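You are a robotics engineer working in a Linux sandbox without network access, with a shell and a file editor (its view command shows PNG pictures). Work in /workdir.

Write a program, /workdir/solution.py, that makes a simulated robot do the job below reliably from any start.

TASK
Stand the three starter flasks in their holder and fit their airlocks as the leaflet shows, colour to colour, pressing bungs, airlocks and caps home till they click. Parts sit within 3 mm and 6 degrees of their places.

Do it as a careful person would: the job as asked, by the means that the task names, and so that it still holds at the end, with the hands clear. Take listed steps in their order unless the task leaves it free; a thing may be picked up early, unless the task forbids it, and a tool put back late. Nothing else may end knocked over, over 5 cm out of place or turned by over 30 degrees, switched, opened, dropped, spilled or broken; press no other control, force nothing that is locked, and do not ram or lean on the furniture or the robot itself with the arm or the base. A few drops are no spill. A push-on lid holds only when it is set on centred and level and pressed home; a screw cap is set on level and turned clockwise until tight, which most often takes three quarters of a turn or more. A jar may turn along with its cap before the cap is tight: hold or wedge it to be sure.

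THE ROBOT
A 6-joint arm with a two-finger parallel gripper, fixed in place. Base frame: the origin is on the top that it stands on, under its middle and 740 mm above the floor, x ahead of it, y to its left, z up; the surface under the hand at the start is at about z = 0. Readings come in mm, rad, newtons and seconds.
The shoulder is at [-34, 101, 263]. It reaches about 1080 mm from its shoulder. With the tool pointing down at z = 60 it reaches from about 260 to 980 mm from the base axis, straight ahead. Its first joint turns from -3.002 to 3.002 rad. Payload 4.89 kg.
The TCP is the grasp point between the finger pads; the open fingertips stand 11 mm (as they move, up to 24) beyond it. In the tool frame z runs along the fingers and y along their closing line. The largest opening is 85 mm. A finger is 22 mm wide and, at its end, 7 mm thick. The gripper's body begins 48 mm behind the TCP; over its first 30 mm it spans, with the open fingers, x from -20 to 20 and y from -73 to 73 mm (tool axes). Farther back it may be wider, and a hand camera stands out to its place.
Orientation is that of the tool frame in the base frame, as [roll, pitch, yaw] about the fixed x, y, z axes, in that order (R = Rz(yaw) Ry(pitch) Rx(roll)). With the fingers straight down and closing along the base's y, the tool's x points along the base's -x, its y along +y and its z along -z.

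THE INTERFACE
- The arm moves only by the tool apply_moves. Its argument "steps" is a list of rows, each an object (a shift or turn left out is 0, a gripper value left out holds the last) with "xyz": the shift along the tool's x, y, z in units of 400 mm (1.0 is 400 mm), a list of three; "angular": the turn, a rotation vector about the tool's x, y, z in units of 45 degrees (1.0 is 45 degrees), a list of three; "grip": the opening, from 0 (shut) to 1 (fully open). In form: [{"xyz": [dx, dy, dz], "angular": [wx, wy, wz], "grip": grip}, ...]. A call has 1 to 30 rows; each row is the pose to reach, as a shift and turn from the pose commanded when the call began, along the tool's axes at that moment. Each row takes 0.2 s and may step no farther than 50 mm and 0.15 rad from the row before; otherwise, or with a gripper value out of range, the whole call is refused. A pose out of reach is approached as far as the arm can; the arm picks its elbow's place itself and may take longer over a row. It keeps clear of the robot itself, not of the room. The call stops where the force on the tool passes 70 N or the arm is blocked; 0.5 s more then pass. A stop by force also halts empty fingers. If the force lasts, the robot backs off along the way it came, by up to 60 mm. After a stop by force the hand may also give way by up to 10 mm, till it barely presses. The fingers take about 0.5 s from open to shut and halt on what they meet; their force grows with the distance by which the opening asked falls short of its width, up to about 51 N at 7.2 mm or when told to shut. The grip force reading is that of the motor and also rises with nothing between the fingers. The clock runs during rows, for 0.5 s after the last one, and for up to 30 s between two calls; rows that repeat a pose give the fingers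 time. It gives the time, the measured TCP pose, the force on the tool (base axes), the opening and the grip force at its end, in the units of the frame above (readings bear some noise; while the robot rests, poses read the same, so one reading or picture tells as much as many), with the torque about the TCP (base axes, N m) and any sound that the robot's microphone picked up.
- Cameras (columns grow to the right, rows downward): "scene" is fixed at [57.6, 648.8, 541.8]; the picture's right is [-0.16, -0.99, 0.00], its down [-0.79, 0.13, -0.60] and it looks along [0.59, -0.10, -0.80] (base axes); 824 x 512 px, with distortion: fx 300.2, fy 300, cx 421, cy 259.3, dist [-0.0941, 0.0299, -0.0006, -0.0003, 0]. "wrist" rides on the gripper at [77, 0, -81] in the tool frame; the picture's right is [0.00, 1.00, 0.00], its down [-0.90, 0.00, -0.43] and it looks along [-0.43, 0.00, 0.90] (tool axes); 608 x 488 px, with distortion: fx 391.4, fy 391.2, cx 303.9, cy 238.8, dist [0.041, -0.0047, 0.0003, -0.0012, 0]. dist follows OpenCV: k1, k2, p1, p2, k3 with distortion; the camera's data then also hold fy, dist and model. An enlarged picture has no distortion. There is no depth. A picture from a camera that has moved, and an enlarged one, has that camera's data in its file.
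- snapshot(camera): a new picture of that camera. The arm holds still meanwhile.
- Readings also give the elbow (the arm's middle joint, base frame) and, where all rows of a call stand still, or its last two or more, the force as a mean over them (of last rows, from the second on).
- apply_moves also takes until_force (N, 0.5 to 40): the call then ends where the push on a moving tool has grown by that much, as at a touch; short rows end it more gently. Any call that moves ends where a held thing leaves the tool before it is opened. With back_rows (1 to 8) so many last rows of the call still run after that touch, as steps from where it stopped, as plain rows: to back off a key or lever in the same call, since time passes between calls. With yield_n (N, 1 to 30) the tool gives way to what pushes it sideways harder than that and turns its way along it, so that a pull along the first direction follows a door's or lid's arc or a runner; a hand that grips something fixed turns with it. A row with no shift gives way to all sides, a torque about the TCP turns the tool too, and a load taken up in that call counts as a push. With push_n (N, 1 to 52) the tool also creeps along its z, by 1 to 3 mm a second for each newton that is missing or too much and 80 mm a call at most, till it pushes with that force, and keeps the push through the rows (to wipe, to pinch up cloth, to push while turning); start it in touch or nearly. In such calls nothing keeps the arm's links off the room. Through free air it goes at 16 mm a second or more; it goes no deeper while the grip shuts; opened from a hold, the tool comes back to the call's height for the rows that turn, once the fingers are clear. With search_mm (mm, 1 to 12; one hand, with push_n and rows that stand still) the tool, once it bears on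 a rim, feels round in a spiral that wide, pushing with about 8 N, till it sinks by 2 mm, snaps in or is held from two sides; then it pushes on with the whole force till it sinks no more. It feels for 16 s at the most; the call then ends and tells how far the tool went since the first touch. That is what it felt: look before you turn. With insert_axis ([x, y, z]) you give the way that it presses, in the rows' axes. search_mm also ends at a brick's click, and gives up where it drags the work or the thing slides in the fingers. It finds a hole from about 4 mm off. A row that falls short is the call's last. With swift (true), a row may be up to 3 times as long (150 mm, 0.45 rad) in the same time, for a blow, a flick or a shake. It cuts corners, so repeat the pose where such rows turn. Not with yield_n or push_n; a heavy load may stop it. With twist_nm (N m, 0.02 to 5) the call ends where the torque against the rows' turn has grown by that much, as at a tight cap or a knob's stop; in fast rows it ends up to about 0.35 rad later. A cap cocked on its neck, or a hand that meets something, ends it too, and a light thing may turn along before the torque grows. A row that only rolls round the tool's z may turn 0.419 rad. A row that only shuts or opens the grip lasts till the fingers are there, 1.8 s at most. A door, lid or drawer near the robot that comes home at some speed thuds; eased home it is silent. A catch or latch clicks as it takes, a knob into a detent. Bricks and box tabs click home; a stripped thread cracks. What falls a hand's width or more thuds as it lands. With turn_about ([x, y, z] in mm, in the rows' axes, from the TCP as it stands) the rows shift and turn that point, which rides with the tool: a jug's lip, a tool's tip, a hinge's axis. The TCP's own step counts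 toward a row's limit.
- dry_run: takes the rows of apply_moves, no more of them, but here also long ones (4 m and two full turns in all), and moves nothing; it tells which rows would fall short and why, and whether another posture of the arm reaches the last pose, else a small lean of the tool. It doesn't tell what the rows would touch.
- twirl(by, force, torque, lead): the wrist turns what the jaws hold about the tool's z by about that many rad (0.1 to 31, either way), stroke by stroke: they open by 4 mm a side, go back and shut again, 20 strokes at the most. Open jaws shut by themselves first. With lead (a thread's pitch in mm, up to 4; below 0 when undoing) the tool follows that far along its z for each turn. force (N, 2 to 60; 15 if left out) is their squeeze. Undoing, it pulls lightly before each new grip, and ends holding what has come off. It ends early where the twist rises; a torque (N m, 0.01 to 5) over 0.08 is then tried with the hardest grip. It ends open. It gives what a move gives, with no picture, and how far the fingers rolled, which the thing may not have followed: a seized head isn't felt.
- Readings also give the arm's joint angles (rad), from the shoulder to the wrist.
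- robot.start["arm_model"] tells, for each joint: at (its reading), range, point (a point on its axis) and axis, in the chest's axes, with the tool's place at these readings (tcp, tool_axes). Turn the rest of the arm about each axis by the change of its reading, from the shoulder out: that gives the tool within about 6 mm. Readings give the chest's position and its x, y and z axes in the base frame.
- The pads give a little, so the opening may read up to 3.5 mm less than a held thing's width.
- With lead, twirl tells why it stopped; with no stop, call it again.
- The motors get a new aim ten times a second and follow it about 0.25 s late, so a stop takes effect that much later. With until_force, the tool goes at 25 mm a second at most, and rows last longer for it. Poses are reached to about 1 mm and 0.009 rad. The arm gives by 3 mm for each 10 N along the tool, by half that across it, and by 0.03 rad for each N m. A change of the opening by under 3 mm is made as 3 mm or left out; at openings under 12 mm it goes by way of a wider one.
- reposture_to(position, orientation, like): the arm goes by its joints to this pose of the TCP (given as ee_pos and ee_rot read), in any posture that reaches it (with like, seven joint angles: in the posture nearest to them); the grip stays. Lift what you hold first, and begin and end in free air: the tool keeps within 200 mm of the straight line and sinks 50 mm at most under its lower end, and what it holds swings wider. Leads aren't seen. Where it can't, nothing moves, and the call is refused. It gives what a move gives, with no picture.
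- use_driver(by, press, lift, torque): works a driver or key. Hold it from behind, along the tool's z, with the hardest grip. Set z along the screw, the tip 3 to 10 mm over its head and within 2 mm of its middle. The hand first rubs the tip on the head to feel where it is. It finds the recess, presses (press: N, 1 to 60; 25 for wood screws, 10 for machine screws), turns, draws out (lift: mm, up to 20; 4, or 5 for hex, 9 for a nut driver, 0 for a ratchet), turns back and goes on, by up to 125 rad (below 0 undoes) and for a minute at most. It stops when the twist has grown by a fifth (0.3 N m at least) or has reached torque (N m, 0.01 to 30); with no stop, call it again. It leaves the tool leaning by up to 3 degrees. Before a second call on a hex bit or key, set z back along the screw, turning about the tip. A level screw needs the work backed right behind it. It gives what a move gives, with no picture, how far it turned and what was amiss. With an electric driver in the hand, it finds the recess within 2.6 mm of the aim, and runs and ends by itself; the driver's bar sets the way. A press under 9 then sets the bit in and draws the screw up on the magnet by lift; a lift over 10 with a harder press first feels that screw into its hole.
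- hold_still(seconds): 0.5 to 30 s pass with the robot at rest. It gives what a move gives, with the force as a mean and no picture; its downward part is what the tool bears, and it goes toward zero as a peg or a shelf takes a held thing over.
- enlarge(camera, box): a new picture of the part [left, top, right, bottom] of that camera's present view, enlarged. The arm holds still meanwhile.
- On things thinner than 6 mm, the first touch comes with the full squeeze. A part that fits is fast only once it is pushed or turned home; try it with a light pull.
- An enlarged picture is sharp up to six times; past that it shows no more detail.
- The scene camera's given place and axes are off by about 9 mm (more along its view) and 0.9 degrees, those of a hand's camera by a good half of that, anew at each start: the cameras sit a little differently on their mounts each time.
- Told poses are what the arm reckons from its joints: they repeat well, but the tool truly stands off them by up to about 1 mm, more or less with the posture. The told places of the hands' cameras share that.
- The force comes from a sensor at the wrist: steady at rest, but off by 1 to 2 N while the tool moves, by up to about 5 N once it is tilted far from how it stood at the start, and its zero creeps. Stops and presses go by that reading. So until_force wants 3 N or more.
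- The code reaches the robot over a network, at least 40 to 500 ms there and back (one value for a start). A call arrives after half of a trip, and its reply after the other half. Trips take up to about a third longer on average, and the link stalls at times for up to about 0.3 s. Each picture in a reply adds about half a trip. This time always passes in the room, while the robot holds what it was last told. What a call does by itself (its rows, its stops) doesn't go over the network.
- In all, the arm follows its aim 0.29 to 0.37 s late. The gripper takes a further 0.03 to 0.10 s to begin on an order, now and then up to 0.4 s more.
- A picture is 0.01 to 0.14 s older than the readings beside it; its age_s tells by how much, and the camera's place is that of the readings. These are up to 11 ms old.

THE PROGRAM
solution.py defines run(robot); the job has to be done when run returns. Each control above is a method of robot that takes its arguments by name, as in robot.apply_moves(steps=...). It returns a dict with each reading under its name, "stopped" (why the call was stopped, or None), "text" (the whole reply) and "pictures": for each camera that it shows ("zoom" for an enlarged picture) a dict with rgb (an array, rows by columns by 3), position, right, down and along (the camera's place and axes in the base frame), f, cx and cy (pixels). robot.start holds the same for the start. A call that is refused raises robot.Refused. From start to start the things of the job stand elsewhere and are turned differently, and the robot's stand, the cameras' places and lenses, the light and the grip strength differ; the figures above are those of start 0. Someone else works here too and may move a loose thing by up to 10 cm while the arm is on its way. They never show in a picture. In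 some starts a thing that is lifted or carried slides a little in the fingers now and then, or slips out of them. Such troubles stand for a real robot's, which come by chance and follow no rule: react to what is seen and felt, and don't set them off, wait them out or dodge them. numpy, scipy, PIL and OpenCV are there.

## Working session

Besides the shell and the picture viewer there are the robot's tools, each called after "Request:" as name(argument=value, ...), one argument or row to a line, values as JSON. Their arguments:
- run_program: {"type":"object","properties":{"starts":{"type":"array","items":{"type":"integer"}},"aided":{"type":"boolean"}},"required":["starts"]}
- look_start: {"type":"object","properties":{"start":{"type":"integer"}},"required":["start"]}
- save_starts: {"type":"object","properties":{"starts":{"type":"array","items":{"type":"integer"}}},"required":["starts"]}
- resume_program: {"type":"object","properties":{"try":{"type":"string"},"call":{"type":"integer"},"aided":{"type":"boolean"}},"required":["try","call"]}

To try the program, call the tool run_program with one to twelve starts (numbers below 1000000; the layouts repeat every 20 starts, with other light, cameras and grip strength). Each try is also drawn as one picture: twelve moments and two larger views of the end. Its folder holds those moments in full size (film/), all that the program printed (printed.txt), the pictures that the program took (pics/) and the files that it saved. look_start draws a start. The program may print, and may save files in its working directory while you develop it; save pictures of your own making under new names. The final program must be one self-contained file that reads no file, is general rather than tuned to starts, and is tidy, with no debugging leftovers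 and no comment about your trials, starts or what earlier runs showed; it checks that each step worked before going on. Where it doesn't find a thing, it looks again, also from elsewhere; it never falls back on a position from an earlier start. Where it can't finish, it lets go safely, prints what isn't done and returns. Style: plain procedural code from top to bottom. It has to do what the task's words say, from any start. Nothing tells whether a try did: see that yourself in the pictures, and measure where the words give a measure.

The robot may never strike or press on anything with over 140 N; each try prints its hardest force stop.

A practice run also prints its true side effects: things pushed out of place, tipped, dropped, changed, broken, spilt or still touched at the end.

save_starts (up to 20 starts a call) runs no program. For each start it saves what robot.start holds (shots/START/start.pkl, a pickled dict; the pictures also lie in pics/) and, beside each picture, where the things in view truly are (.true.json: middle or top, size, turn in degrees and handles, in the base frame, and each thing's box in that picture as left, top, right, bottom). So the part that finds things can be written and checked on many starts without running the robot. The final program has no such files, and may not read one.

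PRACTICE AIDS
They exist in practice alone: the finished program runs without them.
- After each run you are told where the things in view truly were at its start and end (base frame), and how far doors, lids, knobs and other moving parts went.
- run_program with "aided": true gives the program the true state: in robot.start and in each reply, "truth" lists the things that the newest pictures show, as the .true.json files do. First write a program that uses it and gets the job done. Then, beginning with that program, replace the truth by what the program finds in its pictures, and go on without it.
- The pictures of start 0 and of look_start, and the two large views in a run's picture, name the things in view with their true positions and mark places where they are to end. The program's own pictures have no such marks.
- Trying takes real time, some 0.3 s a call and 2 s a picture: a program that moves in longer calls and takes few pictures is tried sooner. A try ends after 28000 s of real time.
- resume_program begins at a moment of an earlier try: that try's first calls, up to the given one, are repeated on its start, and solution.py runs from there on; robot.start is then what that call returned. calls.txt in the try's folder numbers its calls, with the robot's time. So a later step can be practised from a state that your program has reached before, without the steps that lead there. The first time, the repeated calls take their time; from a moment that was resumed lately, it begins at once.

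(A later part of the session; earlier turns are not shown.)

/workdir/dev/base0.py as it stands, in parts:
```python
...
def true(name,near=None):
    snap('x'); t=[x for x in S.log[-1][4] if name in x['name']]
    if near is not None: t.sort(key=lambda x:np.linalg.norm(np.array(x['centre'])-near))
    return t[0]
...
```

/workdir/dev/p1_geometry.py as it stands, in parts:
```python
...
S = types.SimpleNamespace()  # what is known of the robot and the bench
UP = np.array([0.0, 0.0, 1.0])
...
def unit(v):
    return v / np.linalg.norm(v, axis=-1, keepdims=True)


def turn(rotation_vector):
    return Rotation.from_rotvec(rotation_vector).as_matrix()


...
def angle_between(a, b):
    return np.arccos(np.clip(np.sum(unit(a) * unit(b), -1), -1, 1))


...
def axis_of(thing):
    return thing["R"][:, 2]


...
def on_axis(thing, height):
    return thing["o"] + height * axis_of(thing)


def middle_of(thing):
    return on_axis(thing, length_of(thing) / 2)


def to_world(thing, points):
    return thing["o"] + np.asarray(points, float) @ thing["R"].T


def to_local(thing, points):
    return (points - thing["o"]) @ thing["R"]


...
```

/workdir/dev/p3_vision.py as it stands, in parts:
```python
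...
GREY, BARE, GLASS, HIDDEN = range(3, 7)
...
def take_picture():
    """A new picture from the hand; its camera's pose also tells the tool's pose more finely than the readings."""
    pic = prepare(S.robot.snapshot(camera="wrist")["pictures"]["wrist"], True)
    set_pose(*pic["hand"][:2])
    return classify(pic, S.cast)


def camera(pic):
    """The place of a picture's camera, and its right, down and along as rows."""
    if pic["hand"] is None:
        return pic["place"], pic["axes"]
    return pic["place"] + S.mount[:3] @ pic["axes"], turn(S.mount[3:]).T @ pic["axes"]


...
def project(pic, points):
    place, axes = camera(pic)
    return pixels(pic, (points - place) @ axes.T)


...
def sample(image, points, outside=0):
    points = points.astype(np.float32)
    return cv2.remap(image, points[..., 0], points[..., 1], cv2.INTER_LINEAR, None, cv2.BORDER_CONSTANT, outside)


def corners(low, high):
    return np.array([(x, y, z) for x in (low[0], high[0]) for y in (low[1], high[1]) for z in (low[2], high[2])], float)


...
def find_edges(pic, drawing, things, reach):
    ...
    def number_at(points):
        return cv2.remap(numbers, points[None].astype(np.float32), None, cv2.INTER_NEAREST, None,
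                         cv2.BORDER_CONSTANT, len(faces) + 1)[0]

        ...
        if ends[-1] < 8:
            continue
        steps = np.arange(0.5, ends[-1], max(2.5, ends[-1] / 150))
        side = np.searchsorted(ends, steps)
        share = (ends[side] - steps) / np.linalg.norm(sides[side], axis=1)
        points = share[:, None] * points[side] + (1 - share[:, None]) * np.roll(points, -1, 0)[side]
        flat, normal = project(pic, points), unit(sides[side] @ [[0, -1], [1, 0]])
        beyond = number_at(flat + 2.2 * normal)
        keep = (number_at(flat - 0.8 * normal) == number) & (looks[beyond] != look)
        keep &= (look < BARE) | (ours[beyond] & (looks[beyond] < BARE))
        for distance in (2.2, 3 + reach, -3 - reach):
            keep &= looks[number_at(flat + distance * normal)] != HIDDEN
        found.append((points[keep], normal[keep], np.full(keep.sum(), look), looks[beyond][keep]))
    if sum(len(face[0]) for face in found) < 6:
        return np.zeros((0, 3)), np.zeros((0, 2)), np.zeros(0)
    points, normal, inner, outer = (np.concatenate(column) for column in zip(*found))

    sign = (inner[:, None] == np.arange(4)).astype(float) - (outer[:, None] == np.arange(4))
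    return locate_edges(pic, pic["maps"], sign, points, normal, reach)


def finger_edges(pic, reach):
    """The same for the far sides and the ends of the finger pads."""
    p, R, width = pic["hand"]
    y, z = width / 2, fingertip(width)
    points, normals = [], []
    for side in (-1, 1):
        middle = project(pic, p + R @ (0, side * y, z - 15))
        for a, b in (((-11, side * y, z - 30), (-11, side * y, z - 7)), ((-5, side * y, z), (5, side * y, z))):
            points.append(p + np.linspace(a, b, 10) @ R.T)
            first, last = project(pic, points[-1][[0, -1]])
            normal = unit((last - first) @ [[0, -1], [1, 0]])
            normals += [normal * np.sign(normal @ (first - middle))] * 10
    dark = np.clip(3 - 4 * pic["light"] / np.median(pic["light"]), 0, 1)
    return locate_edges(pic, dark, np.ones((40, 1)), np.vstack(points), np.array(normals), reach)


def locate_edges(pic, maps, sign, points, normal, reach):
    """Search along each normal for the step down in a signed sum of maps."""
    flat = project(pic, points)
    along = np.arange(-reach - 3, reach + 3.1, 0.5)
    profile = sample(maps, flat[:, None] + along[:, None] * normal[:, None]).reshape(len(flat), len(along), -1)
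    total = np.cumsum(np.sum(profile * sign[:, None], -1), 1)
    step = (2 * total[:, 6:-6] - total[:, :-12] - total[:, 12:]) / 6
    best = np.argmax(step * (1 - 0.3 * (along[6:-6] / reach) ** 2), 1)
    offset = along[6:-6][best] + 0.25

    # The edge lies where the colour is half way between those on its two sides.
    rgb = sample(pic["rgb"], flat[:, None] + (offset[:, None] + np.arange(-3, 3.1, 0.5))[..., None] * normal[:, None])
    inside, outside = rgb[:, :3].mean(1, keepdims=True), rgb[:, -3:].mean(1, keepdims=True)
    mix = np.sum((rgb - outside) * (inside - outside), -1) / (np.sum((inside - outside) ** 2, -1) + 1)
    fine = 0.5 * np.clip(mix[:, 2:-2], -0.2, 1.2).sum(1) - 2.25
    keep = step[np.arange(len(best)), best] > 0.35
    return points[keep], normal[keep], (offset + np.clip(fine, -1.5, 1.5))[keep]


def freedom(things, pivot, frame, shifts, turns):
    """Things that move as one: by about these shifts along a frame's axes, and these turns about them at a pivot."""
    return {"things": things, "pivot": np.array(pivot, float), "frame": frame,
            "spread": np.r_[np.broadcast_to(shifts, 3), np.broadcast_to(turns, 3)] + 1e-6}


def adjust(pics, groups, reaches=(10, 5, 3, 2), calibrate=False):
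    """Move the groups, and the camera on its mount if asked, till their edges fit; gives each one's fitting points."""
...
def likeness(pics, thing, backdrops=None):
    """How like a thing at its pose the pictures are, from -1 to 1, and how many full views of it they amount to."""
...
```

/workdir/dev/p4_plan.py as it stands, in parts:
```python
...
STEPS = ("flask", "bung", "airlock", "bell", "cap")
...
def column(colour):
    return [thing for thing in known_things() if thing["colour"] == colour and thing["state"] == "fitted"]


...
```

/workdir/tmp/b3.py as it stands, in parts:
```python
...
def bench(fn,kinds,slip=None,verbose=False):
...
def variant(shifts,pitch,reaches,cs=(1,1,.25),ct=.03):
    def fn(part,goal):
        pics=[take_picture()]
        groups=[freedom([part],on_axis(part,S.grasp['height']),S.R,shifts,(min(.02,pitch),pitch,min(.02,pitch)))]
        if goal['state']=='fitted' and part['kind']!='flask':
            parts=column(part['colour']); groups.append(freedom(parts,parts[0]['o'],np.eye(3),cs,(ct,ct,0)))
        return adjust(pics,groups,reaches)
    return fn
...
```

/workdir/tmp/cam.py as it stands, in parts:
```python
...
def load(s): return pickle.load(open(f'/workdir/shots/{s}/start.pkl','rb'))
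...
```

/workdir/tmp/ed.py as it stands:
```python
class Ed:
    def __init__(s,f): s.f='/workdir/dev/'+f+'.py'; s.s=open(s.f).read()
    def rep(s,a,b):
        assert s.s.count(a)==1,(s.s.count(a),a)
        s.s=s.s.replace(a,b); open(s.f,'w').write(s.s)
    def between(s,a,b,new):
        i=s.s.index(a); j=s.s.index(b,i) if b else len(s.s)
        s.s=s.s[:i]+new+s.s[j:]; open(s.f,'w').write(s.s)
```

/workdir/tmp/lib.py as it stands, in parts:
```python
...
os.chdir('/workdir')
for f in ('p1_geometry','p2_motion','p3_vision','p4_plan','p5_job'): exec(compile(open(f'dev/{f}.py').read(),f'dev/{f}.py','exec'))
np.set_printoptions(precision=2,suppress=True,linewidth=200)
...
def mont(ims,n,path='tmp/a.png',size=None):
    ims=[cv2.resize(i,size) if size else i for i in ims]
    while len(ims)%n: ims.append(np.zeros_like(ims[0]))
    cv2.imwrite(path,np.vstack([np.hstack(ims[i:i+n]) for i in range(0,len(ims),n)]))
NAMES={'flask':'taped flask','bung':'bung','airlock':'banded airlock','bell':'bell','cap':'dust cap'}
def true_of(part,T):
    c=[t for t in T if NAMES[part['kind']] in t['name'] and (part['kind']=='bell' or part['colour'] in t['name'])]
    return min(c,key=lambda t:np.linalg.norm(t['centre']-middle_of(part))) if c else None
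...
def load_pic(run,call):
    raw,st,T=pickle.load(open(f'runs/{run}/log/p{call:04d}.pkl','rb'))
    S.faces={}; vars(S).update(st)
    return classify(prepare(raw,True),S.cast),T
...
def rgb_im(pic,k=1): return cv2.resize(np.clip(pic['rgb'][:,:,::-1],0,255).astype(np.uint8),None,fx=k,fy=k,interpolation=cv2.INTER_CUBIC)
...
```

```bash
cd /workdir && cp -r dev tmp/dev_backup_1 && python - <<'E'
exec(open('tmp/ed.py').read())
e=Ed('p3_vision')
e.rep('''        keep = (number_at(flat - 0.8 * normal) == number) & (looks[beyond] != look)
''','''        keep = number_at(flat - 0.8 * normal) == number
        keep &= (looks[beyond] != look) | ((look == GREY) & ~ours[beyond])
''')
e.rep('''    return locate_edges(pic, pic["maps"], sign, points, normal, reach)
''','''    return locate_edges(pic, pic["maps"], sign, (inner == GREY) & (outer >= GREY), points, normal, reach)
''')
e.rep('''    return locate_edges(pic, dark, np.ones((40, 1)), np.vstack(points), np.array(normals), reach)
''','''    return locate_edges(pic, dark, np.ones((40, 1)), np.zeros(40, bool), np.vstack(points), np.array(normals), reach)
''')
e.between('def locate_edges','    best = np.argmax(step','''def locate_edges(pic, maps, sign, pale, points, normal, reach):
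    """Search along each normal for the step down in a signed sum of maps; at pale points any contrast counts too."""
    flat = project(pic, points)
    along = np.arange(-reach - 3, reach + 3.1, 0.5)

    def steps_in(image):
        total = np.cumsum(sample(image, flat[:, None] + along[:, None] * normal[:, None]).reshape(len(flat), len(along), -1), 1)
        return (2 * total[:, 6:-6] - total[:, :-12] - total[:, 12:]) / 6

    step = np.sum(steps_in(maps) * sign[:, None], -1)
    contrast = np.linalg.norm(steps_in(pic["rgb"]), axis=-1) / (sample(pic["light"], flat[None]).T + 20)
    step[pale] = GA * step[pale] + GB * (contrast / (contrast + GC))[pale]
''')
E
echo 'GA,GB,GC=0.5,0.8,0.15' >> tmp/lib.py
cat > tmp/b4.py <<'E'
import sys; sys.argv.append('x')
exec(open('/workdir/tmp/b3.py').read())
for GA,GB,GC in ((1,0,.15),(.5,.8,.15),(.25,.9,.1),(0,1,.15)):
    print(GA,GB,GC)
    print(' wide'); bench(variant((3,.5,3),.12,(16,8,4,2),(.5,.5,.25),.002),('airlock','bell'))
    print(' tight'); bench(variant((1.5,.5,1.5),.005,(10,5,3,2),(.5,.5,.25),.002),('airlock','bell'))
E
python tmp/b4.py
```

```text
1 0 0.15
 wide
airlock  n26 rms [1.88 0.79 1.5  1.72] max [6.38 3.41 5.02 5.84]
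bell     n22 rms [3.97 0.7  2.52 5.34] max [15.79  2.17  9.95 16.41]
 tight
airlock  n26 rms [0.93 0.39 1.4  0.28] max [2.57 0.82 3.81 0.68]
bell     n22 rms [0.76 0.71 1.16 0.1 ] max [1.71 2.89 3.24 0.25]
0.5 0.8 0.15
 wide
airlock  n26 rms [1.59 0.76 0.89 1.35] max [5.78 3.22 2.07 4.14]
bell     n22 rms [0.96 0.33 1.73 2.32] max [ 2.44  0.71  4.14 10.09]
 tight
airlock  n26 rms [0.87 0.38 1.15 0.33] max [2.55 0.71 3.24 0.65]
bell     n22 rms [0.91 0.6  2.04 0.13] max [3.18 2.38 8.15 0.41]
0.25 0.9 0.1
 wide
airlock  n26 rms [1.54 0.75 0.89 1.32] max [5.8  3.21 2.09 4.17]
bell     n22 rms [1.13 0.33 1.75 2.42] max [ 3.54  0.71  4.5  10.05]
 tight
airlock  n26 rms [0.86 0.38 1.14 0.33] max [2.55 0.7  3.22 0.71]
bell     n22 rms [0.6  0.59 1.07 0.11] max [1.34 2.26 3.05 0.27]
0 1 0.15
 wide
airlock  n26 rms [1.59 0.79 0.89 1.36] max [5.85 3.31 2.09 4.19]
bell     n22 rms [0.9  0.35 1.68 2.17] max [2.33 0.71 3.58 9.47]
 tight
airlock  n26 rms [0.86 0.39 1.15 0.33] max [2.54 0.73 3.22 0.64]
bell     n22 rms [0.61 0.54 1.07 0.11] max [1.32 1.86 3.03 0.25]
```

```bash
cd /workdir && sed -i 's/^GA,GB,GC=.*/GA,GB,GC=0.2,0.9,0.12/' tmp/lib.py && cat > tmp/b5.py <<'E'
import sys; sys.argv.append('x')
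exec(open('/workdir/tmp/b3.py').read())
HYP=[((1.5,.5,1.5),.005,(10,5,3,2),1.0),((4,.5,4),.005,(30,15,8,4,2),.9),((2,.5,2),.15,(30,15,8,4,2),.8)]
def fn(part,goal):
    pics=[take_picture()]; start=dict(part); out=[]
    for shifts,pitch,reaches,k in HYP:
        part.update(start)
        n=adjust(pics,[freedom([part],on_axis(part,S.grasp['height']),S.R,shifts,(.005,pitch,.005))],reaches)[0]
        out.append((n*k,n,dict(part)))
    part.update(max(out,key=lambda o:o[0])[2])
    if goal['state']=='fitted' and part['kind']!='flask':
        parts=column(part['colour']); adjust(pics,[freedom(parts,parts[0]['o'],np.eye(3),(.5,.5,.25),(.002,.002,0))],(6,3,2))
    return [int(o[1]) for o in out]
for slip in (None,(7,0),(0,8),(5,-12)):
    print('slip',slip); t=time.time(); bench(fn,STEPS,slip,verbose=slip is None); print(time.time()-t)
E
python tmp/b5.py
```

```text
slip None
   033_start0 252 yellow cap lean 12 x 2.8 y 0.4 along -3.2 ang 0.1 col [1.36 0.25 1.51] [81, 79, 78]
   039_start20 275 bell lean -0 x -1.3 y -0.1 along 3.0 ang 0.1 col [ 0.18  0.7  -1.72] [62, 62, 62]
   039_start23 157 blue airlock lean -60 x 2.6 y 0.7 along 2.5 ang 0.3 col [-0.11 -1.53  0.63] [70, 71, 75]
   039_start24 116 yellow flask lean -15 x 4.0 y -0.3 along 0.4 ang 3.4 col [0. 0. 0.] [97, 93, 124]
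   039_start24 148 red bung lean -0 x -1.6 y 0.9 along 2.7 ang 0.2 col [-1.48 -0.68 -1.75] [74, 74, 73]
   039_start25 154 yellow airlock lean -105 x 0.5 y 0.7 along -3.2 ang 0.3 col [-0.42 -0.49  0.92] [142, 93, 120]
   039_start25 203 bell lean -0 x -0.3 y 2.6 along 0.7 ang 0.1 col [ 2.14 -0.74  0.66] [65, 66, 66]
bung     n22 rms [0.64 0.45 1.06 0.1 ] max [1.57 0.94 2.66 0.16]
airlock  n26 rms [0.87 0.39 1.15 0.32] max [2.61 0.7  3.22 0.68]
flask    n25 rms [1.01 0.5  0.71 0.71] max [4.02 0.92 1.58 3.41]
bell     n22 rms [0.61 0.72 1.07 0.11] max [1.34 2.61 3.05 0.26]
cap      n20 rms [0.96 0.47 1.19 0.06] max [2.84 1.05 3.19 0.14]
18.276731252670288
slip (7, 0)
bung     n22 rms [0.7  0.45 1.12 0.1 ] max [1.76 0.91 2.88 0.21]
airlock  n26 rms [1.28 0.39 1.61 1.27] max [3.73 0.79 4.68 6.3 ]
flask    n25 rms [1.09 0.51 1.82 0.77] max [4.16 0.95 3.03 3.67]
bell     n22 rms [2.07 0.77 3.93 2.74] max [ 6.01  2.6  10.53 12.66]
cap      n20 rms [0.9  0.47 1.09 0.13] max [2.47 1.01 2.86 0.32]
18.635072946548462
slip (0, 8)
bung     n22 rms [3.   0.43 1.57 5.88] max [5.32 0.9  3.11 7.98]
airlock  n26 rms [5.67 0.45 2.68 5.18] max [14.52  0.9   7.57  8.15]
flask    n25 rms [8.17 0.52 3.49 5.55] max [40.05  0.92 16.83 26.35]
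bell     n22 rms [1.94 0.73 5.68 5.76] max [ 3.77  2.61 10.92  7.86]
cap      n20 rms [1.86 0.47 2.22 6.14] max [3.63 1.08 3.76 8.  ]
17.561692476272583
slip (5, -12)
bung     n22 rms [0.68 0.42 1.08 2.63] max [ 1.6   0.9   2.77 11.94]
airlock  n26 rms [4.84 0.43 2.65 5.04] max [15.49  0.78  7.35 11.98]
flask    n25 rms [1.1  0.51 1.53 0.88] max [4.06 0.89 3.9  3.54]
bell     n22 rms [5.69 0.81 5.1  6.33] max [19.16  2.6  15.88 12.08]
cap      n20 rms [0.61 0.45 0.99 3.9 ] max [ 1.43  0.85  2.01 11.99]
21.040682077407837
```

```bash
cd /workdir && cat > tmp/b6.py <<'E'
import sys; sys.argv.append('x')
exec(open('/workdir/tmp/b3.py').read())
HYP=[((1.5,.5,1.5),.005,(10,5,3,2),1.0),((4,.5,4),.005,(30,15,8,4,2),.9),((3,.5,3),.15,(30,20,12,8,4,2),.8)]
REC={}
def fn(part,goal):
    pics=[take_picture()]; start=dict(part); out=[]
    for shifts,pitch,reaches,k in HYP:
        part.update(start)
        n=adjust(pics,[freedom([part],on_axis(part,S.grasp['height']),S.R,shifts,(.005,pitch,.005))],reaches)[0]
        out.append((n*k,n,dict(part)))
    REC.setdefault(part['kind'],[]).append((out[2][1]/max(out[0][1],out[1][1],1),np.degrees(angle_between(axis_of(part),axis_of(start))),out[1][1]/max(out[0][1],1)))
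    if goal['state']=='fitted' and part['kind']!='flask':
        parts=column(part['colour']); adjust(pics,[freedom(parts,parts[0]['o'],np.eye(3),(.5,.5,.25),(.002,.002,0))],(6,3,2))
    return [int(o[1]) for o in out]
np.set_printoptions(precision=1,linewidth=250)
for slip in (None,(7,0),(0,8),(0,-8)):
    print('slip',slip); REC={}; bench(fn,STEPS,slip)
    for k,v in REC.items():
        v=np.array(v); print('  ',k,'ratio',(np.percentile(v[:,0],(0,15,50,85,100))*100).astype(int),'angle',np.percentile(v[:,1],(0,15,50,85,100)),'slide ratio',(np.percentile(v[:,2],(0,15,50,85,100))*100).astype(int))
E
python tmp/b6.py
```

```text
slip None
bung     n22 rms [0.6 0.4 1.1 0.7] max [1.5 0.9 2.7 2.2]
airlock  n26 rms [3.4 0.4 1.5 3.4] max [13.7  0.9  6.  13.4]
flask    n25 rms [1.1 0.5 1.  0.9] max [4.2 0.9 3.6 3.7]
bell     n22 rms [2.4 0.8 1.8 4.1] max [ 6.5  2.6  4.5 10.5]
cap      n20 rms [0.7 0.5 1.1 0.9] max [2.  1.  2.  2.5]
   bung ratio [ 87  95  99 101 102] angle [0.1 0.2 0.4 0.8 2.2] slide ratio [ 97  98 100 101 104]
   airlock ratio [ 78  95  99 103 125] angle [ 0.3  0.4  0.9  2.  13.4] slide ratio [ 65  98 100 100 102]
   flask ratio [ 96  98 100 101 130] angle [0.1 0.1 0.3 0.7 3.7] slide ratio [ 95  99 100 100 103]
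   bell ratio [ 65  76  98 101 101] angle [ 0.1  0.1  0.4  7.4 10.5] slide ratio [ 66  71 100 101 101]
   cap ratio [ 89  98 100 101 105] angle [0.  0.1 0.2 1.4 2.5] slide ratio [ 97 100 100 100 101]
slip (7, 0)
bung     n22 rms [0.6 0.4 1.1 0.7] max [1.5 0.9 2.7 2.1]
airlock  n26 rms [4.2 0.4 2.7 4.4] max [13.4  0.8  8.6 13. ]
flask    n25 rms [1.1 0.5 1.2 0.9] max [4.2 0.9 2.5 3.7]
bell     n22 rms [3.3 0.8 5.3 5.3] max [10.2  2.6 17.8 15.1]
cap      n20 rms [0.7 0.5 1.1 0.7] max [2.2 1.  2.1 2.4]
   bung ratio [ 86  96  99 102 103] angle [0.  0.2 0.4 0.8 2.1] slide ratio [ 94  98 162 203 216]
   airlock ratio [ 90  93 100 105 160] angle [ 0.3  0.4  1.3  5.4 13. ] slide ratio [ 72  97 155 321 354]
   flask ratio [ 96  99 100 101 127] angle [0.  0.1 0.3 0.6 3.7] slide ratio [ 98  98 101 103 120]
   bell ratio [ 66  91  98 102 134] angle [ 0.5  1.   1.5  8.5 15.1] slide ratio [ 72  98 101 125 191]
   cap ratio [ 88  98 100 100 100] angle [0.  0.1 0.3 0.6 2.4] slide ratio [ 98  99 100 102 206]
slip (0, 8)
bung     n22 rms [ 4.6  0.4  1.2 10.9] max [11.7  0.7  2.4 22.8]
airlock  n26 rms [5.  0.4 1.9 5. ] max [13.8  0.8  6.1 13.5]
flask    n25 rms [11.4  0.5  2.1  7.5] max [40.8  0.9  9.2 26.7]
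bell     n22 rms [1.2 0.7 2.1 2.2] max [3.  2.6 4.7 9.6]
cap      n20 rms [0.9 0.5 1.1 3.9] max [ 3.   1.1  2.1 14.9]
   bung ratio [ 36  78 124 150 165] angle [ 2.9  7.4  8.4 10.4 14.8] slide ratio [ 81  95  99 101 121]
   airlock ratio [ 98 108 171 197 248] angle [ 0.8  1.6  7.8  9.  14.2] slide ratio [ 85  98 100 103 107]
   flask ratio [ 94 157 184 225 480] angle [ 4.4  7.6  8.   8.7 18.7] slide ratio [  80   91  123  225 1500]
   bell ratio [ 81 111 118 124 138] angle [ 6.3  6.8  7.6  8.  17.6] slide ratio [ 45  88  97 119 167]
   cap ratio [ 97  98 115 155 179] angle [ 1.8  6.8  7.8  8.1 10.1] slide ratio [ 95  98 101 134 207]
slip (0, -8)
bung     n22 rms [0.6 0.4 1.1 0.7] max [1.5 0.9 2.7 2.2]
airlock  n26 rms [3.3 0.4 1.4 3.2] max [13.6  0.8  6.  13.3]
flask    n25 rms [1.1 0.5 0.9 0.8] max [4.2 0.9 3.4 3.6]
bell     n22 rms [2.1 0.7 1.6 4. ] max [ 6.8  2.6  3.7 11.1]
cap      n20 rms [0.7 0.5 1.  1.1] max [1.8 1.  2.  3.6]
   bung ratio [116 117 125 127 130] angle [ 7.   7.5  8.   8.5 10.2] slide ratio [ 94  97 100 103 111]
   airlock ratio [ 96 119 156 178 233] angle [ 1.8  6.7  7.5  8.7 21.3] slide ratio [ 62  87  98 108 202]
   flask ratio [127 140 169 197 203] angle [ 7.1  7.5  7.9  8.4 11.6] slide ratio [ 85 100 126 238 494]
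   bell ratio [ 54  84 115 125 152] angle [1.8 3.4 7.9 8.7 9.1] slide ratio [ 69  92 100 110 150]
   cap ratio [101 111 123 165 177] angle [4.4 7.6 8.  8.5 9.7] slide ratio [ 91  93  99 156 165]
```

```bash
cd /workdir && cat > tmp/b5.py <<'E'
import sys; sys.argv.append('x')
exec(open('/workdir/tmp/b3.py').read())
def fn(part,goal):
    pics=[take_picture()]; start=dict(part); out=[]; pivot=on_axis(part,S.grasp['height'])
    for drop,pitch,shift,play,k in HYP:
        T=turn(pitch*S.R[:,1]); piv=pivot-drop*UP
        part.update(o=piv+T@(start['o']-pivot),R=T@start['R'])
        n=adjust(pics,[freedom([part],piv,S.R,(shift,.5,shift),(.005,play,.005))],(12,6,3,2))[0]
        out.append((n*k-(k<1)*3,n,dict(part)))
    part.update(max(out,key=lambda o:o[0])[2])
    if goal['state']=='fitted' and part['kind']!='flask':
        parts=column(part['colour']); adjust(pics,[freedom(parts,parts[0]['o'],np.eye(3),(.5,.5,.25),(.002,.002,0))],(6,3,2))
    return [int(o[1]) for o in out]
HYP=[(0,0,1.5,.005,1),(5,0,3,.005,.95),(10,0,3,.005,.95),(2,.14,3,.06,.9),(2,-.14,3,.06,.9)]
for slip in (None,(7,0),(12,0),(0,8),(0,-5),(5,-12)):
    print('slip',slip); t=time.time(); bench(fn,STEPS,slip,verbose=slip is None); print(time.time()-t)
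E
python tmp/b5.py
```

```text
slip None
   033_start0 252 yellow cap lean 12 x 2.8 y 0.4 along -3.2 ang 0.1 col [1.36 0.25 1.51] [79, 80, 2, 46, 78]
   039_start20 275 bell lean -0 x -1.3 y -0.1 along 3.0 ang 0.1 col [ 0.18  0.7  -1.72] [62, 62, 39, 62, 62]
   039_start23 157 blue airlock lean -60 x 13.7 y 0.4 along -6.0 ang 13.4 col [-0.17 -1.52  0.63] [71, 71, 72, 81, 88]
   039_start24 116 yellow flask lean -15 x 4.2 y -0.3 along 0.7 ang 3.6 col [0. 0. 0.] [94, 93, 88, 126, 127]
   039_start24 148 red bung lean -0 x -1.6 y 0.9 along 2.7 ang 0.2 col [-1.48 -0.68 -1.75] [74, 73, 72, 75, 48]
   039_start25 154 yellow airlock lean -105 x 0.5 y 0.7 along -3.2 ang 0.3 col [-0.42 -0.49  0.92] [142, 120, 24, 141, 117]
   039_start25 203 bell lean -0 x -0.3 y 2.6 along 0.7 ang 0.1 col [ 2.14 -0.74  0.66] [65, 65, 45, 43, 67]
bung     n22 rms [0.64 0.45 1.06 0.1 ] max [1.57 0.94 2.65 0.16]
airlock  n26 rms [2.77 0.37 1.57 2.65] max [13.68  0.69  6.02 13.39]
flask    n25 rms [1.03 0.5  0.72 0.74] max [4.17 0.92 1.64 3.56]
bell     n22 rms [0.61 0.72 1.07 0.11] max [1.34 2.61 3.05 0.26]
cap      n20 rms [0.96 0.47 1.19 0.06] max [2.85 1.06 3.21 0.14]
21.45081400871277
slip (7, 0)
bung     n22 rms [0.68 0.45 1.11 0.1 ] max [1.74 0.91 2.86 0.2 ]
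airlock  n26 rms [0.76 0.38 1.04 0.47] max [1.92 0.7  3.22 1.36]
flask    n25 rms [1.11 0.51 1.93 0.79] max [4.32 0.92 3.86 3.76]
bell     n22 rms [0.8  0.71 1.31 0.18] max [1.61 2.6  3.51 0.31]
cap      n20 rms [0.9  0.47 1.09 0.14] max [2.47 1.01 2.86 0.32]
19.816441297531128
slip (12, 0)
bung     n22 rms [0.65 0.45 1.07 0.1 ] max [1.63 0.93 2.73 0.16]
airlock  n26 rms [1.07 0.39 0.89 0.56] max [3.67 0.86 2.01 2.33]
flask    n25 rms [1.11 0.49 2.63 0.81] max [4.22 1.01 5.83 3.74]
bell     n22 rms [1.69 0.7  3.02 2.25] max [ 4.99  2.6  11.22  9.8 ]
cap      n20 rms [0.87 0.47 1.1  0.11] max [2.22 1.06 2.62 0.43]
19.027864456176758
slip (0, 8)
bung     n22 rms [1.17 0.42 1.11 1.8 ] max [4.81 0.91 2.64 7.94]
airlock  n26 rms [3.72 0.42 2.66 3.83] max [9.51 0.93 7.57 8.11]
flask    n25 rms [1.12 0.52 1.   0.82] max [4.07 0.92 4.23 3.47]
bell     n22 rms [1.31 0.74 3.82 4.6 ] max [3.11 2.6  8.18 7.85]
cap      n20 rms [1.47 0.48 1.91 5.35] max [3.29 1.07 3.76 8.  ]
18.857805967330933
slip (0, -5)
bung     n22 rms [0.65 0.45 1.08 1.97] max [1.57 0.93 2.69 4.96]
airlock  n26 rms [2.44 0.38 2.38 2.85] max [8.79 0.8  5.73 9.24]
flask    n25 rms [1.33 0.52 1.34 1.14] max [4.14 0.92 4.61 4.31]
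bell     n22 rms [1.12 0.74 3.02 4.43] max [2.34 2.67 5.15 4.91]
cap      n20 rms [1.66 0.48 1.93 3.88] max [3.19 1.07 3.6  4.98]
20.743369817733765
slip (5, -12)
bung     n22 rms [0.87 0.45 1.19 1.27] max [2.55 0.91 2.75 5.34]
airlock  n26 rms [3.36 0.4  1.73 5.37] max [ 9.8   0.84  5.07 11.95]
flask    n25 rms [1.13 0.51 0.83 0.84] max [4.13 0.94 1.43 3.56]
bell     n22 rms [2.39 0.71 1.51 5.71] max [10.39  2.61  3.17 20.32]
cap      n20 rms [0.76 0.46 1.06 3.97] max [ 2.06  0.9   2.01 11.99]
19.847538471221924
```

```bash
cd /workdir && cat > tmp/b7.py <<'E'
exec(open('/workdir/tmp/lib.py').read())
loads,checks=pickle.load(open('tmp/bench.pkl','rb'))
def go(cs,ct,reaches,verbose=False):
    res={}
    for run,c,kind,col in checks:
        pic,T=load_pic(run,c); parts=column(col)
        if not parts: continue
        t=true_of(parts[-1],T)
        if t is None: continue
        e0=middle_of(parts[-1])-t['centre']
        n=adjust([pic],[freedom(parts,parts[0]['o'],np.eye(3),cs,(ct,ct,0))],reaches) if reaches else 0
        e=middle_of(parts[-1])-t['centre']; res.setdefault(kind,[]).append((np.hypot(*e[:2]),e[2]))
        if verbose and (np.hypot(*e[:2])>1.8 or abs(e[2])>1.4): print('   ',run,c,kind,col,e0,e,n,likeness([pic],parts[-1]))
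    for k,v in res.items():
        v=np.array(v); print(f'  {k:8s} n{len(v)} rms',np.sqrt((v**2).mean(0)),'max',abs(v).max(0))
print('none'); go(1,1,())
print('old'); go((1,1,.25),.03,(10,5,3,2),True)
print('b'); go((.5,.5,.25),.004,(6,3,2),True)
print('c'); go((.2,.2,.1),.002,(6,3,2))
E
python tmp/b7.py
```

```text
none
  flask    n24 rms [0.91 0.92] max [1.68 2.05]
  bung     n21 rms [1.17 0.83] max [2.51 2.01]
  airlock  n20 rms [1.99 0.87] max [4.76 1.81]
  bell     n18 rms [0.87 0.76] max [1.87 1.73]
  cap      n15 rms [1.06 0.64] max [1.86 1.59]
old
    031_start0 82 flask yellow [-0.51 -1.16 -1.44] [ 1.04 -1.09 -1.5 ] [106] (np.float32(0.783374), np.float32(0.69872636))
    033_start0 49 flask blue [-0.73 -0.32  1.51] [-0.02 -0.27  1.51] [99] (np.float32(0.010821212), np.float32(0.1460442))
    033_start0 195 bell blue [-0.06 -0.2   1.46] [-0.05 -0.33  1.48] [177] (np.float32(0.37899816), np.float32(0.29109445))
    033_start0 258 cap yellow [ 0.29 -0.73  1.33] [ 0.27 -0.02  1.43] [281] (np.float32(-0.0047563347), np.float32(0.031693716))
    039_start20 59 flask blue [-0.46 -0.93 -2.05] [-0.39  0.17 -2.03] [93] (np.float32(-0.0049419235), np.float32(0.1307206))
    039_start20 108 bung blue [ 0.04  0.3  -2.01] [ 0.33 -0.4  -1.83] [170] (np.float32(0.24363296), np.float32(0.18803246))
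    039_start20 219 airlock blue [ 4.11 -2.41 -1.81] [ 0.08 -0.39 -1.77] [248] (np.float32(0.36433643), np.float32(0.2833956))
    039_start20 267 airlock red [ 1.13  1.36 -0.01] [ 1.16  1.7  -0.15] [303] (np.float32(0.43246752), np.float32(0.3171814))
    039_start20 280 bell blue [ 0.25  0.77 -1.73] [ 0.65  0.58 -1.61] [173] (np.float32(0.4465733), np.float32(0.2965488))
    039_start20 324 cap blue [ 0.46  0.66 -1.59] [-0.36  0.58 -1.53] [289] (np.float32(-0.0010745554), np.float32(0.024719253))
    039_start21 140 airlock red [-0.36  1.9  -1.48] [-0.76  2.18 -0.79] [316] (np.float32(0.7196161), np.float32(0.8983536))
    039_start21 160 airlock yellow [-0.05  1.06 -0.58] [-0.76  1.87 -0.24] [307] (np.float32(0.73913187), np.float32(0.75110847))
    039_start21 185 airlock blue [-1.43  2.12 -0.96] [-1.4   1.85  0.15] [282] (np.float32(0.70010555), np.float32(0.83367836))
    039_start21 198 bell red [ 1.77 -0.61 -0.76] [ 2.09 -0.63 -0.7 ] [200] (np.float32(0.25410733), np.float32(0.27303186))
    039_start23 183 airlock blue [ 1.27 -2.39  0.63] [ 0.47 -2.56  0.58] [292] (np.float32(0.32567072), np.float32(0.39713997))
    039_start23 256 airlock yellow [ 1.95 -0.82 -1.6 ] [ 1.74 -0.72 -1.55] [319] (np.float32(0.65532136), np.float32(0.6516542))
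    039_start23 276 airlock red [ 0.66 -0.11  0.42] [4.51 2.2  0.08] [279] (np.float32(0.7865621), np.float32(0.7571863))
    039_start24 48 flask red [ 0.21 -1.66 -1.9 ] [-0.6   0.44 -1.85] [91] (np.float32(0.6315175), np.float32(0.6412739))
    039_start24 159 bung red [-1.09 -0.96 -1.87] [-0.73 -0.95 -1.67] [201] (np.float32(0.3382402), np.float32(0.20278224))
    039_start24 214 airlock red [-1.29  0.8  -0.64] [-1.51  1.39 -0.34] [323] (np.float32(0.6881169), np.float32(0.92536044))
    039_start24 233 airlock yellow [-0.05 -1.28  1.79] [-0.73  1.52  1.7 ] [263] (np.float32(0.36400634), np.float32(0.37888798))
    039_start25 146 airlock blue [1.78 1.61 0.59] [2.64 0.47 0.39] [308] (np.float32(0.04246617), np.float32(0.1288908))
    039_start25 163 airlock yellow [-2.12 -1.42  0.81] [ 4.57 -0.39  0.6 ] [287] (np.float32(0.39719516), np.float32(0.3767289))
    039_start25 182 airlock red [1.7  0.66 0.13] [ 1.74  0.69 -0.03] [305] (np.float32(0.4129049), np.float32(0.29362226))
    039_start26 183 airlock blue [ 2.15 -0.66  0.33] [ 2.49 -0.65  0.06] [284] (np.float32(0.078688346), np.float32(0.14256096))
  flask    n24 rms [0.78 0.93] max [1.53 2.03]
  bung     n21 rms [0.75 0.77] max [1.55 1.83]
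  airlock  n20 rms [2.31 0.73] max [5.02 1.77]
  bell     n18 rms [0.96 0.75] max [2.18 1.61]
  cap      n15 rms [0.76 0.64] max [1.48 1.53]
b
    033_start0 49 flask blue [-0.73 -0.32  1.51] [-0.05 -0.24  1.54] [99] (np.float32(0.00902879), np.float32(0.14732358))
    033_start0 195 bell blue [-0.06 -0.2   1.46] [-0.06 -0.33  1.49] [178] (np.float32(0.37827986), np.float32(0.29090998))
    033_start0 258 cap yellow [ 0.29 -0.73  1.33] [ 0.27 -0.02  1.43] [280] (np.float32(-0.004751447), np.float32(0.031786934))
    039_start20 59 flask blue [-0.46 -0.93 -2.05] [-0.26  0.13 -1.99] [92] (np.float32(-0.0053662295), np.float32(0.13108557))
    039_start20 108 bung blue [ 0.04  0.3  -2.01] [ 0.29 -0.36 -1.79] [170] (np.float32(0.24351148), np.float32(0.18923324))
    039_start20 219 airlock blue [ 4.11 -2.41 -1.81] [ 0.42 -0.84 -1.69] [201] (np.float32(0.3661208), np.float32(0.28205433))
    039_start20 267 airlock red [ 1.13  1.36 -0.01] [ 1.25  1.76 -0.1 ] [299] (np.float32(0.4314345), np.float32(0.31677043))
    039_start20 280 bell blue [ 0.25  0.77 -1.73] [ 0.59  0.56 -1.58] [168] (np.float32(0.44936153), np.float32(0.30423015))
    039_start20 324 cap blue [ 0.46  0.66 -1.59] [-0.35  0.58 -1.49] [290] (np.float32(-0.0010994503), np.float32(0.02480343))
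    039_start21 35 flask red [ 0.06  1.28 -1.17] [-1.22  0.25 -1.52] [120] (np.float32(0.74970347), np.float32(0.7927294))
    039_start21 140 airlock red [-0.36  1.9  -1.48] [-0.72  2.11 -0.77] [317] (np.float32(0.7202646), np.float32(0.8984575))
    039_start21 160 airlock yellow [-0.05  1.06 -0.58] [-0.68  1.7  -0.24] [306] (np.float32(0.7396145), np.float32(0.75111175))
    039_start21 185 airlock blue [-1.43  2.12 -0.96] [-1.45  1.91  0.18] [274] (np.float32(0.6863333), np.float32(0.8359477))
    039_start21 198 bell red [ 1.77 -0.61 -0.76] [ 2.09 -0.62 -0.7 ] [200] (np.float32(0.24639037), np.float32(0.2654848))
    039_start23 183 airlock blue [ 1.27 -2.39  0.63] [ 0.47 -2.53  0.56] [292] (np.float32(0.32595113), np.float32(0.3973636))
    039_start23 256 airlock yellow [ 1.95 -0.82 -1.6 ] [ 1.78 -0.75 -1.53] [316] (np.float32(0.656369), np.float32(0.65186507))
    039_start23 276 airlock red [ 0.66 -0.11  0.42] [ 3.62  1.63 -0.32] [278] (np.float32(0.7891239), np.float32(0.76465625))
    039_start24 48 flask red [ 0.21 -1.66 -1.9 ] [-0.62  0.33 -1.85] [89] (np.float32(0.6019822), np.float32(0.6126083))
    039_start24 159 bung red [-1.09 -0.96 -1.87] [-0.74 -1.18 -1.83] [171] (np.float32(0.33389217), np.float32(0.20213467))
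    039_start24 214 airlock red [-1.29  0.8  -0.64] [-1.46  1.3  -0.33] [323] (np.float32(0.6891475), np.float32(0.92572))
    039_start24 233 airlock yellow [-0.05 -1.28  1.79] [-0.75  1.4   1.49] [253] (np.float32(0.36550358), np.float32(0.3764468))
    039_start25 146 airlock blue [1.78 1.61 0.59] [2.64 0.61 0.37] [311] (np.float32(0.041922804), np.float32(0.12719682))
    039_start25 163 airlock yellow [-2.12 -1.42  0.81] [ 1.97 -0.22 -0.37] [337] (np.float32(0.42528057), np.float32(0.39497688))
    039_start25 182 airlock red [1.7  0.66 0.13] [1.88 0.74 0.03] [305] (np.float32(0.40861854), np.float32(0.2907035))
    039_start26 183 airlock blue [ 2.15 -0.66  0.33] [ 2.57 -0.65  0.07] [285] (np.float32(0.07742789), np.float32(0.14239715))
  flask    n24 rms [0.71 0.92] max [1.45 1.99]
  bung     n21 rms [0.82 0.77] max [1.63 1.83]
  airlock  n20 rms [2.   0.69] max [3.97 1.69]
  bell     n18 rms [0.96 0.75] max [2.18 1.58]
  cap      n15 rms [0.76 0.65] max [1.48 1.49]
c
  flask    n24 rms [0.67 0.92] max [1.36 2.02]
  bung     n21 rms [0.86 0.81] max [1.66 1.96]
  airlock  n20 rms [1.75 0.82] max [2.82 1.81]
  bell     n18 rms [0.95 0.76] max [2.16 1.7 ]
  cap      n15 rms [0.76 0.64] max [1.5  1.58]
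```

```bash
cd /workdir && cat > tmp/t22.py <<'E'
exec(open('/workdir/tmp/lib.py').read())
import glob
ims=[]
def box(im,pic,low,high,col):
    C=to_world(S.holder,corners(low,high)); place,axes=camera(pic)
    for i in range(8):
        for b in (1,2,4):
            if not i&b:
                P=np.linspace(C[i],C[i|b],30); ok=((P-place)@axes.T)[:,2]>30
                f=project(pic,P[ok]).astype(np.int32)
                if len(f)>1: cv2.polylines(im,[np.clip(f,-3000,3000)],False,col,1)
cand=[]
for run in [f'039_start{s}' for s in (20,21,23,24,25,26)]:
    for f in sorted(glob.glob(f'runs/{run}/log/p*.pkl'))[4:70]:
        raw,st,T=pickle.load(open(f,'rb'))
        if 'holder' not in st: continue
        P=to_world(st['holder'],(544,65,60)); d=P-np.array(raw['position']); z=d@raw['along']
        if z>50 and abs(d@raw['right']/z)<.5 and abs(d@raw['down']/z)<.42: cand.append((run,int(f[-8:-4]),np.round(unit(d)@st['holder']['R'],1),z))
print(len(cand))
ch=[]
for c in sorted(cand,key=lambda c:c[3]):
    if all(np.linalg.norm(c[2]-o[2])>.2 for o in ch): ch.append(c)
for run,c,d,z in ch[:6]:
    pic,T=load_pic(run,c); im=rgb_im(pic); print(run,c,d,z)
    for low,high in eval(sys.argv[1]): box(im,pic,low,high,(0,255,0))
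    ims.append(im)
mont(ims,3)
E
python tmp/t22.py "[((470,-20,0),(640,150,110)),((640,-20,0),(1300,440,275))]"
```

```text
6
039_start24 255 [ 0.9  0.2 -0.3] 254.17865141140294
039_start20 155 [ 0.8  0.1 -0.5] 525.571445398919
```

View /workdir/tmp/a.png

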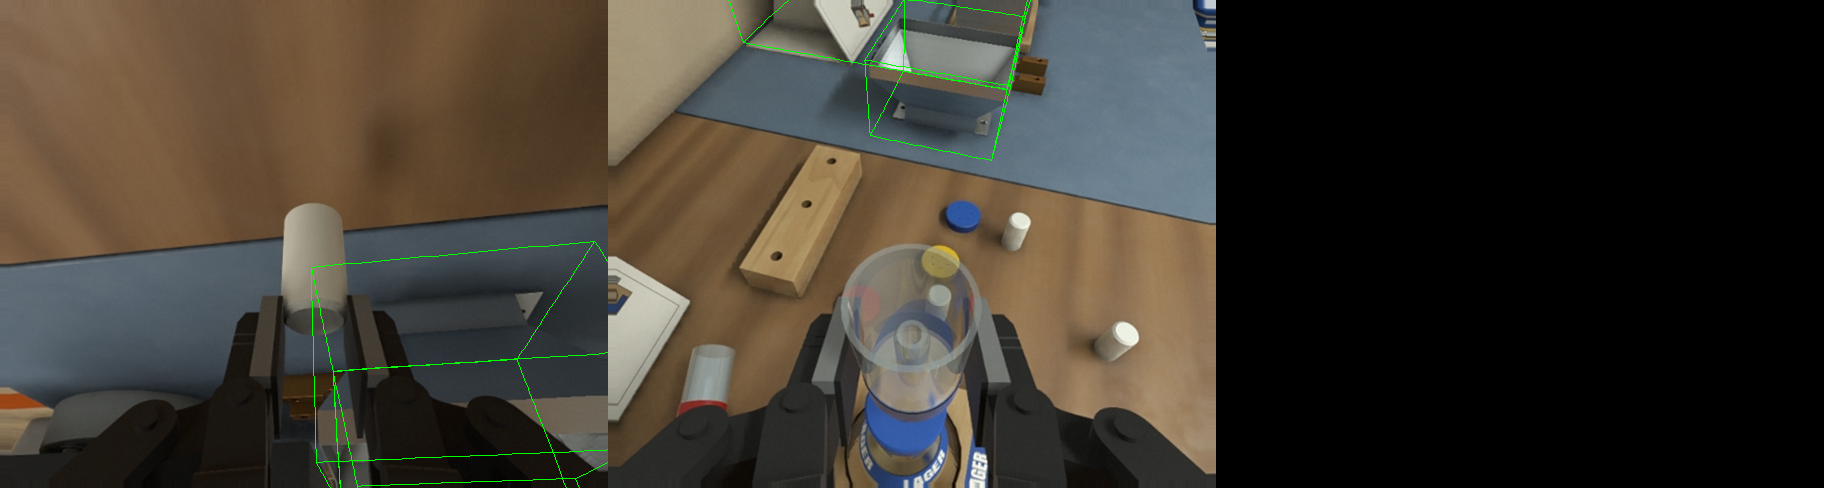

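```bash
cd /workdir && cat > tmp/t23.py <<'E'
exec(open('/workdir/tmp/lib.py').read())
import glob,json
H=pickle.load(open('tmp/holders.pkl','rb'))
rec={}
def add(s,h,T):
    for t in T:
        if any(n in t['name'] for n in NAMES.values()): continue
        p=to_local(h,np.array(t['centre'],float)); yaw=(t['yaw']-np.degrees(np.arctan2(h['R'][1,0],h['R'][0,0]))+180)%360-180
        rec.setdefault(t['name'],{})[s]=(*p,yaw,*t['size'])
for s in range(20):
    for f in glob.glob(f'shots/{s}/pics/*.true.json'):
        add(s,H[s],json.load(open(f))['things'])
for s in (20,21,23,24,25,26):
    for f in sorted(glob.glob(f'runs/039_start{s}/log/p*.pkl'))[8:60]:
        raw,st,T=pickle.load(open(f,'rb')); add(s,st['holder'],T)
np.set_printoptions(precision=0)
for k,v in rec.items():
    a=np.array(list(v.values())); print(k,len(v),'min',a.min(0),'max',a.max(0))
E
python tmp/t23.py; python - <<'E'
import json,glob
T=json.load(open(glob.glob('/workdir/shots/0/pics/*scene.true.json')[0]))
print([k for k in T]); 
for t in T['things'][:4]: print(t)
print({k:v for k,v in T.items() if k!='things'})
E
```

```text
['time_s', 'things']
{'name': 'red taped flask', 'centre': [358.0, 443.0, 70.0], 'size': [85.0, 85.0, 140.0], 'yaw': -66.0, 'tilt': 0, 'foot_top_z': [0.0, 140.0], 'box': [481, 241, 528, 308]}
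{'name': 'white airlock bell', 'centre': [355.0, 734.0, 21.0], 'size': [22.0, 21.0, 42.0], 'yaw': -94.0, 'tilt': 0, 'foot_top_z': [0.0, 42.0], 'box': [351, 298, 367, 318]}
{'name': 'yellow taped flask', 'centre': [48.0, 235.0, 70.0], 'size': [85.0, 85.0, 140.0], 'yaw': -85.0, 'tilt': 0, 'foot_top_z': [0.0, 140.0], 'box': [653, 402, 785, 466]}
{'name': 'white airlock bell', 'centre': [190.0, 725.0, 21.0], 'size': [22.0, 21.0, 42.0], 'yaw': 113.0, 'tilt': 0, 'foot_top_z': [0.0, 42.0], 'box': [360, 384, 377, 404]}
{'time_s': 0.0}Traceback (most recent call last):
  File "/workdir/tmp/t23.py", line 12, in <module>
    add(s,H[s],json.load(open(f))['things'])
    ~~~^^^^^^^^^^^^^^^^^^^^^^^^^^^^^^^^^^^^^
  File "/workdir/tmp/t23.py", line 8, in add
    p=to_local(h,np.array(t['centre'],float)); yaw=(t['yaw']-np.degrees(np.arctan2(h['R'][1,0],h['R'][0,0]))+180)%360-180
  File "dev/p1_geometry.py", line 118, in to_local
    return (points - thing["o"]) @ thing["R"]
                     ~~~~~^^^^^
TypeError: tuple indices must be integers or slices, not str
```

```bash
cd /workdir && python -c "
import pickle;H=pickle.load(open('tmp/holders.pkl','rb'));print(H[0],H[1])"; sed -i "s/add(s,H\[s\],/add(s,new_thing('holder',None,H[s][0],H[s][1] if np.ndim(H[s][1]) else turn(H[s][1]*UP)),/" tmp/t23.py; python tmp/t23.py
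```

```text
(array([188., 492.]), np.float64(1.5707963267948966)) (array([ 757.33333333, -249.33333333]), np.float64(3.141592653589793))Traceback (most recent call last):
  File "/workdir/tmp/t23.py", line 12, in <module>
    add(s,new_thing('holder',None,H[s][0],H[s][1] if np.ndim(H[s][1]) else turn(H[s][1]*UP)),json.load(open(f))['things'])
    ~~~^^^^^^^^^^^^^^^^^^^^^^^^^^^^^^^^^^^^^^^^^^^^^^^^^^^^^^^^^^^^^^^^^^^^^^^^^^^^^^^^^^^^^^^^^^^^^^^^^^^^^^^^^^^^^^^^^^^
  File "/workdir/tmp/t23.py", line 8, in add
    p=to_local(h,np.array(t['centre'],float)); yaw=(t['yaw']-np.degrees(np.arctan2(h['R'][1,0],h['R'][0,0]))+180)%360-180
  File "dev/p1_geometry.py", line 118, in to_local
    return (points - thing["o"]) @ thing["R"]
            ~~~~~~~^~~~~~~~~~~~
ValueError: operands could not be broadcast together with shapes (3,) (2,) 
```

```bash
cd /workdir && sed -i "s/None,H\[s\]\[0\],/None,np.r_[H[s][0],0],/" tmp/t23.py; python tmp/t23.py; python -c "
import pickle,numpy as np;H=pickle.load(open('tmp/holders.pkl','rb'))
for s in H: print(s,H[s][0].round(),round(np.degrees(H[s][1])),end='; ')"
```

```text
airlock leaflet 18 min [-115.  311.  133.   -9.  420.  193.  265.] max [ 87. 345. 133.   5. 420. 193. 265.]
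airlock stand 8 min [290. 149.  18.  -0. 184.  56.  36.] max [305. 165.  18.   0. 184.  56.  36.]
grain hopper 4 min [491.  64.  50.  90. 170. 128. 100.] max [545. 175.  50.  96. 170. 128. 100.]
wing nut 2 min [-642. -264.   37.    0.   27.   15.   41.] max [-640. -191.   37.    0.   27.   15.   41.]
long dip tube 4 min [-649.  -64.  128.    0.   22.   19.  224.] max [-647.  -63.  128.    0.   22.   19.  224.]
0 [188. 492.] 90; 1 [ 757. -249.] 180; 2 [ 435. -147.] -1; 3 [189. 492.] 90; 4 [ 721. -199.] 174; 5 [143. 547.] 90; 6 [148. 540.] 90; 7 [141. 551.] 90; 8 [240. 543.] 90; 9 [ 845. -273.] 180; 10 [139. 544.] 90; 11 [243. 533.] 90; 12 [ 260. -348.] -90; 13 [ 495. -189.] 0; 14 [132. 539.] 90; 15 [247. 541.] 90; 16 [200. 533.] 90; 17 [140. 552.] 90; 18 [152. 489.] 90; 19 [188. 538.] 91; 
```

```bash
cd /workdir && cat >> tmp/t23.py <<'E'
for k in ('grain hopper','airlock stand','wing nut','long dip tube','airlock leaflet'):
    print(k,{s:np.round(v[:4]).astype(int).tolist() for s,v in rec[k].items()})
E
python tmp/t23.py | tail -5; python - <<'E'
import cv2,numpy as np
ims=[cv2.resize(cv2.imread(f'/workdir/shots/{s}/pics/000_scene.png'),(474,295)) for s in range(20)]
for s,im in enumerate(ims): cv2.putText(im,str(s),(5,20),0,0.8,(0,255,0),2)
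cv2.imwrite('/workdir/tmp/a.png',np.vstack([np.hstack(ims[i:i+4]) for i in range(0,20,4)]))
E
```

```text
grain hopper {4: [491, 175, 50, 96], 20: [545, 64, 50, 90], 21: [545, 64, 50, 90], 25: [545, 65, 50, 90]}
airlock stand {3: [303, 161, 18, 0], 9: [290, 149, 18, 0], 20: [305, 164, 18, 0], 21: [305, 164, 18, 0], 23: [305, 165, 18, 0], 24: [304, 165, 18, 0], 25: [305, 165, 18, 0], 26: [305, 165, 18, 0]}
wing nut {10: [-642, -264, 37, 0], 20: [-640, -191, 37, 0]}
long dip tube {21: [-648, -64, 128, 0], 24: [-649, -63, 128, 0], 25: [-648, -64, 128, 0], 26: [-647, -64, 128, 0]}
airlock leaflet {2: [-12, 345, 133, 0], 5: [-26, 338, 133, 0], 6: [-15, 341, 133, 0], 7: [-115, 323, 133, 0], 8: [29, 320, 133, -1], 11: [9, 329, 133, -2], 12: [-57, 332, 133, 2], 13: [-8, 318, 133, -4], 14: [-43, 311, 133, 5], 15: [-21, 323, 133, -4], 18: [-40, 338, 133, -2], 19: [-70, 318, 133, -1], 20: [-36, 320, 133, 3], 21: [-86, 314, 133, -9], 23: [0, 334, 133, 0], 24: [87, 334, 133, 0], 25: [-19, 338, 133, 0], 26: [-15, 336, 133, 0]}
```

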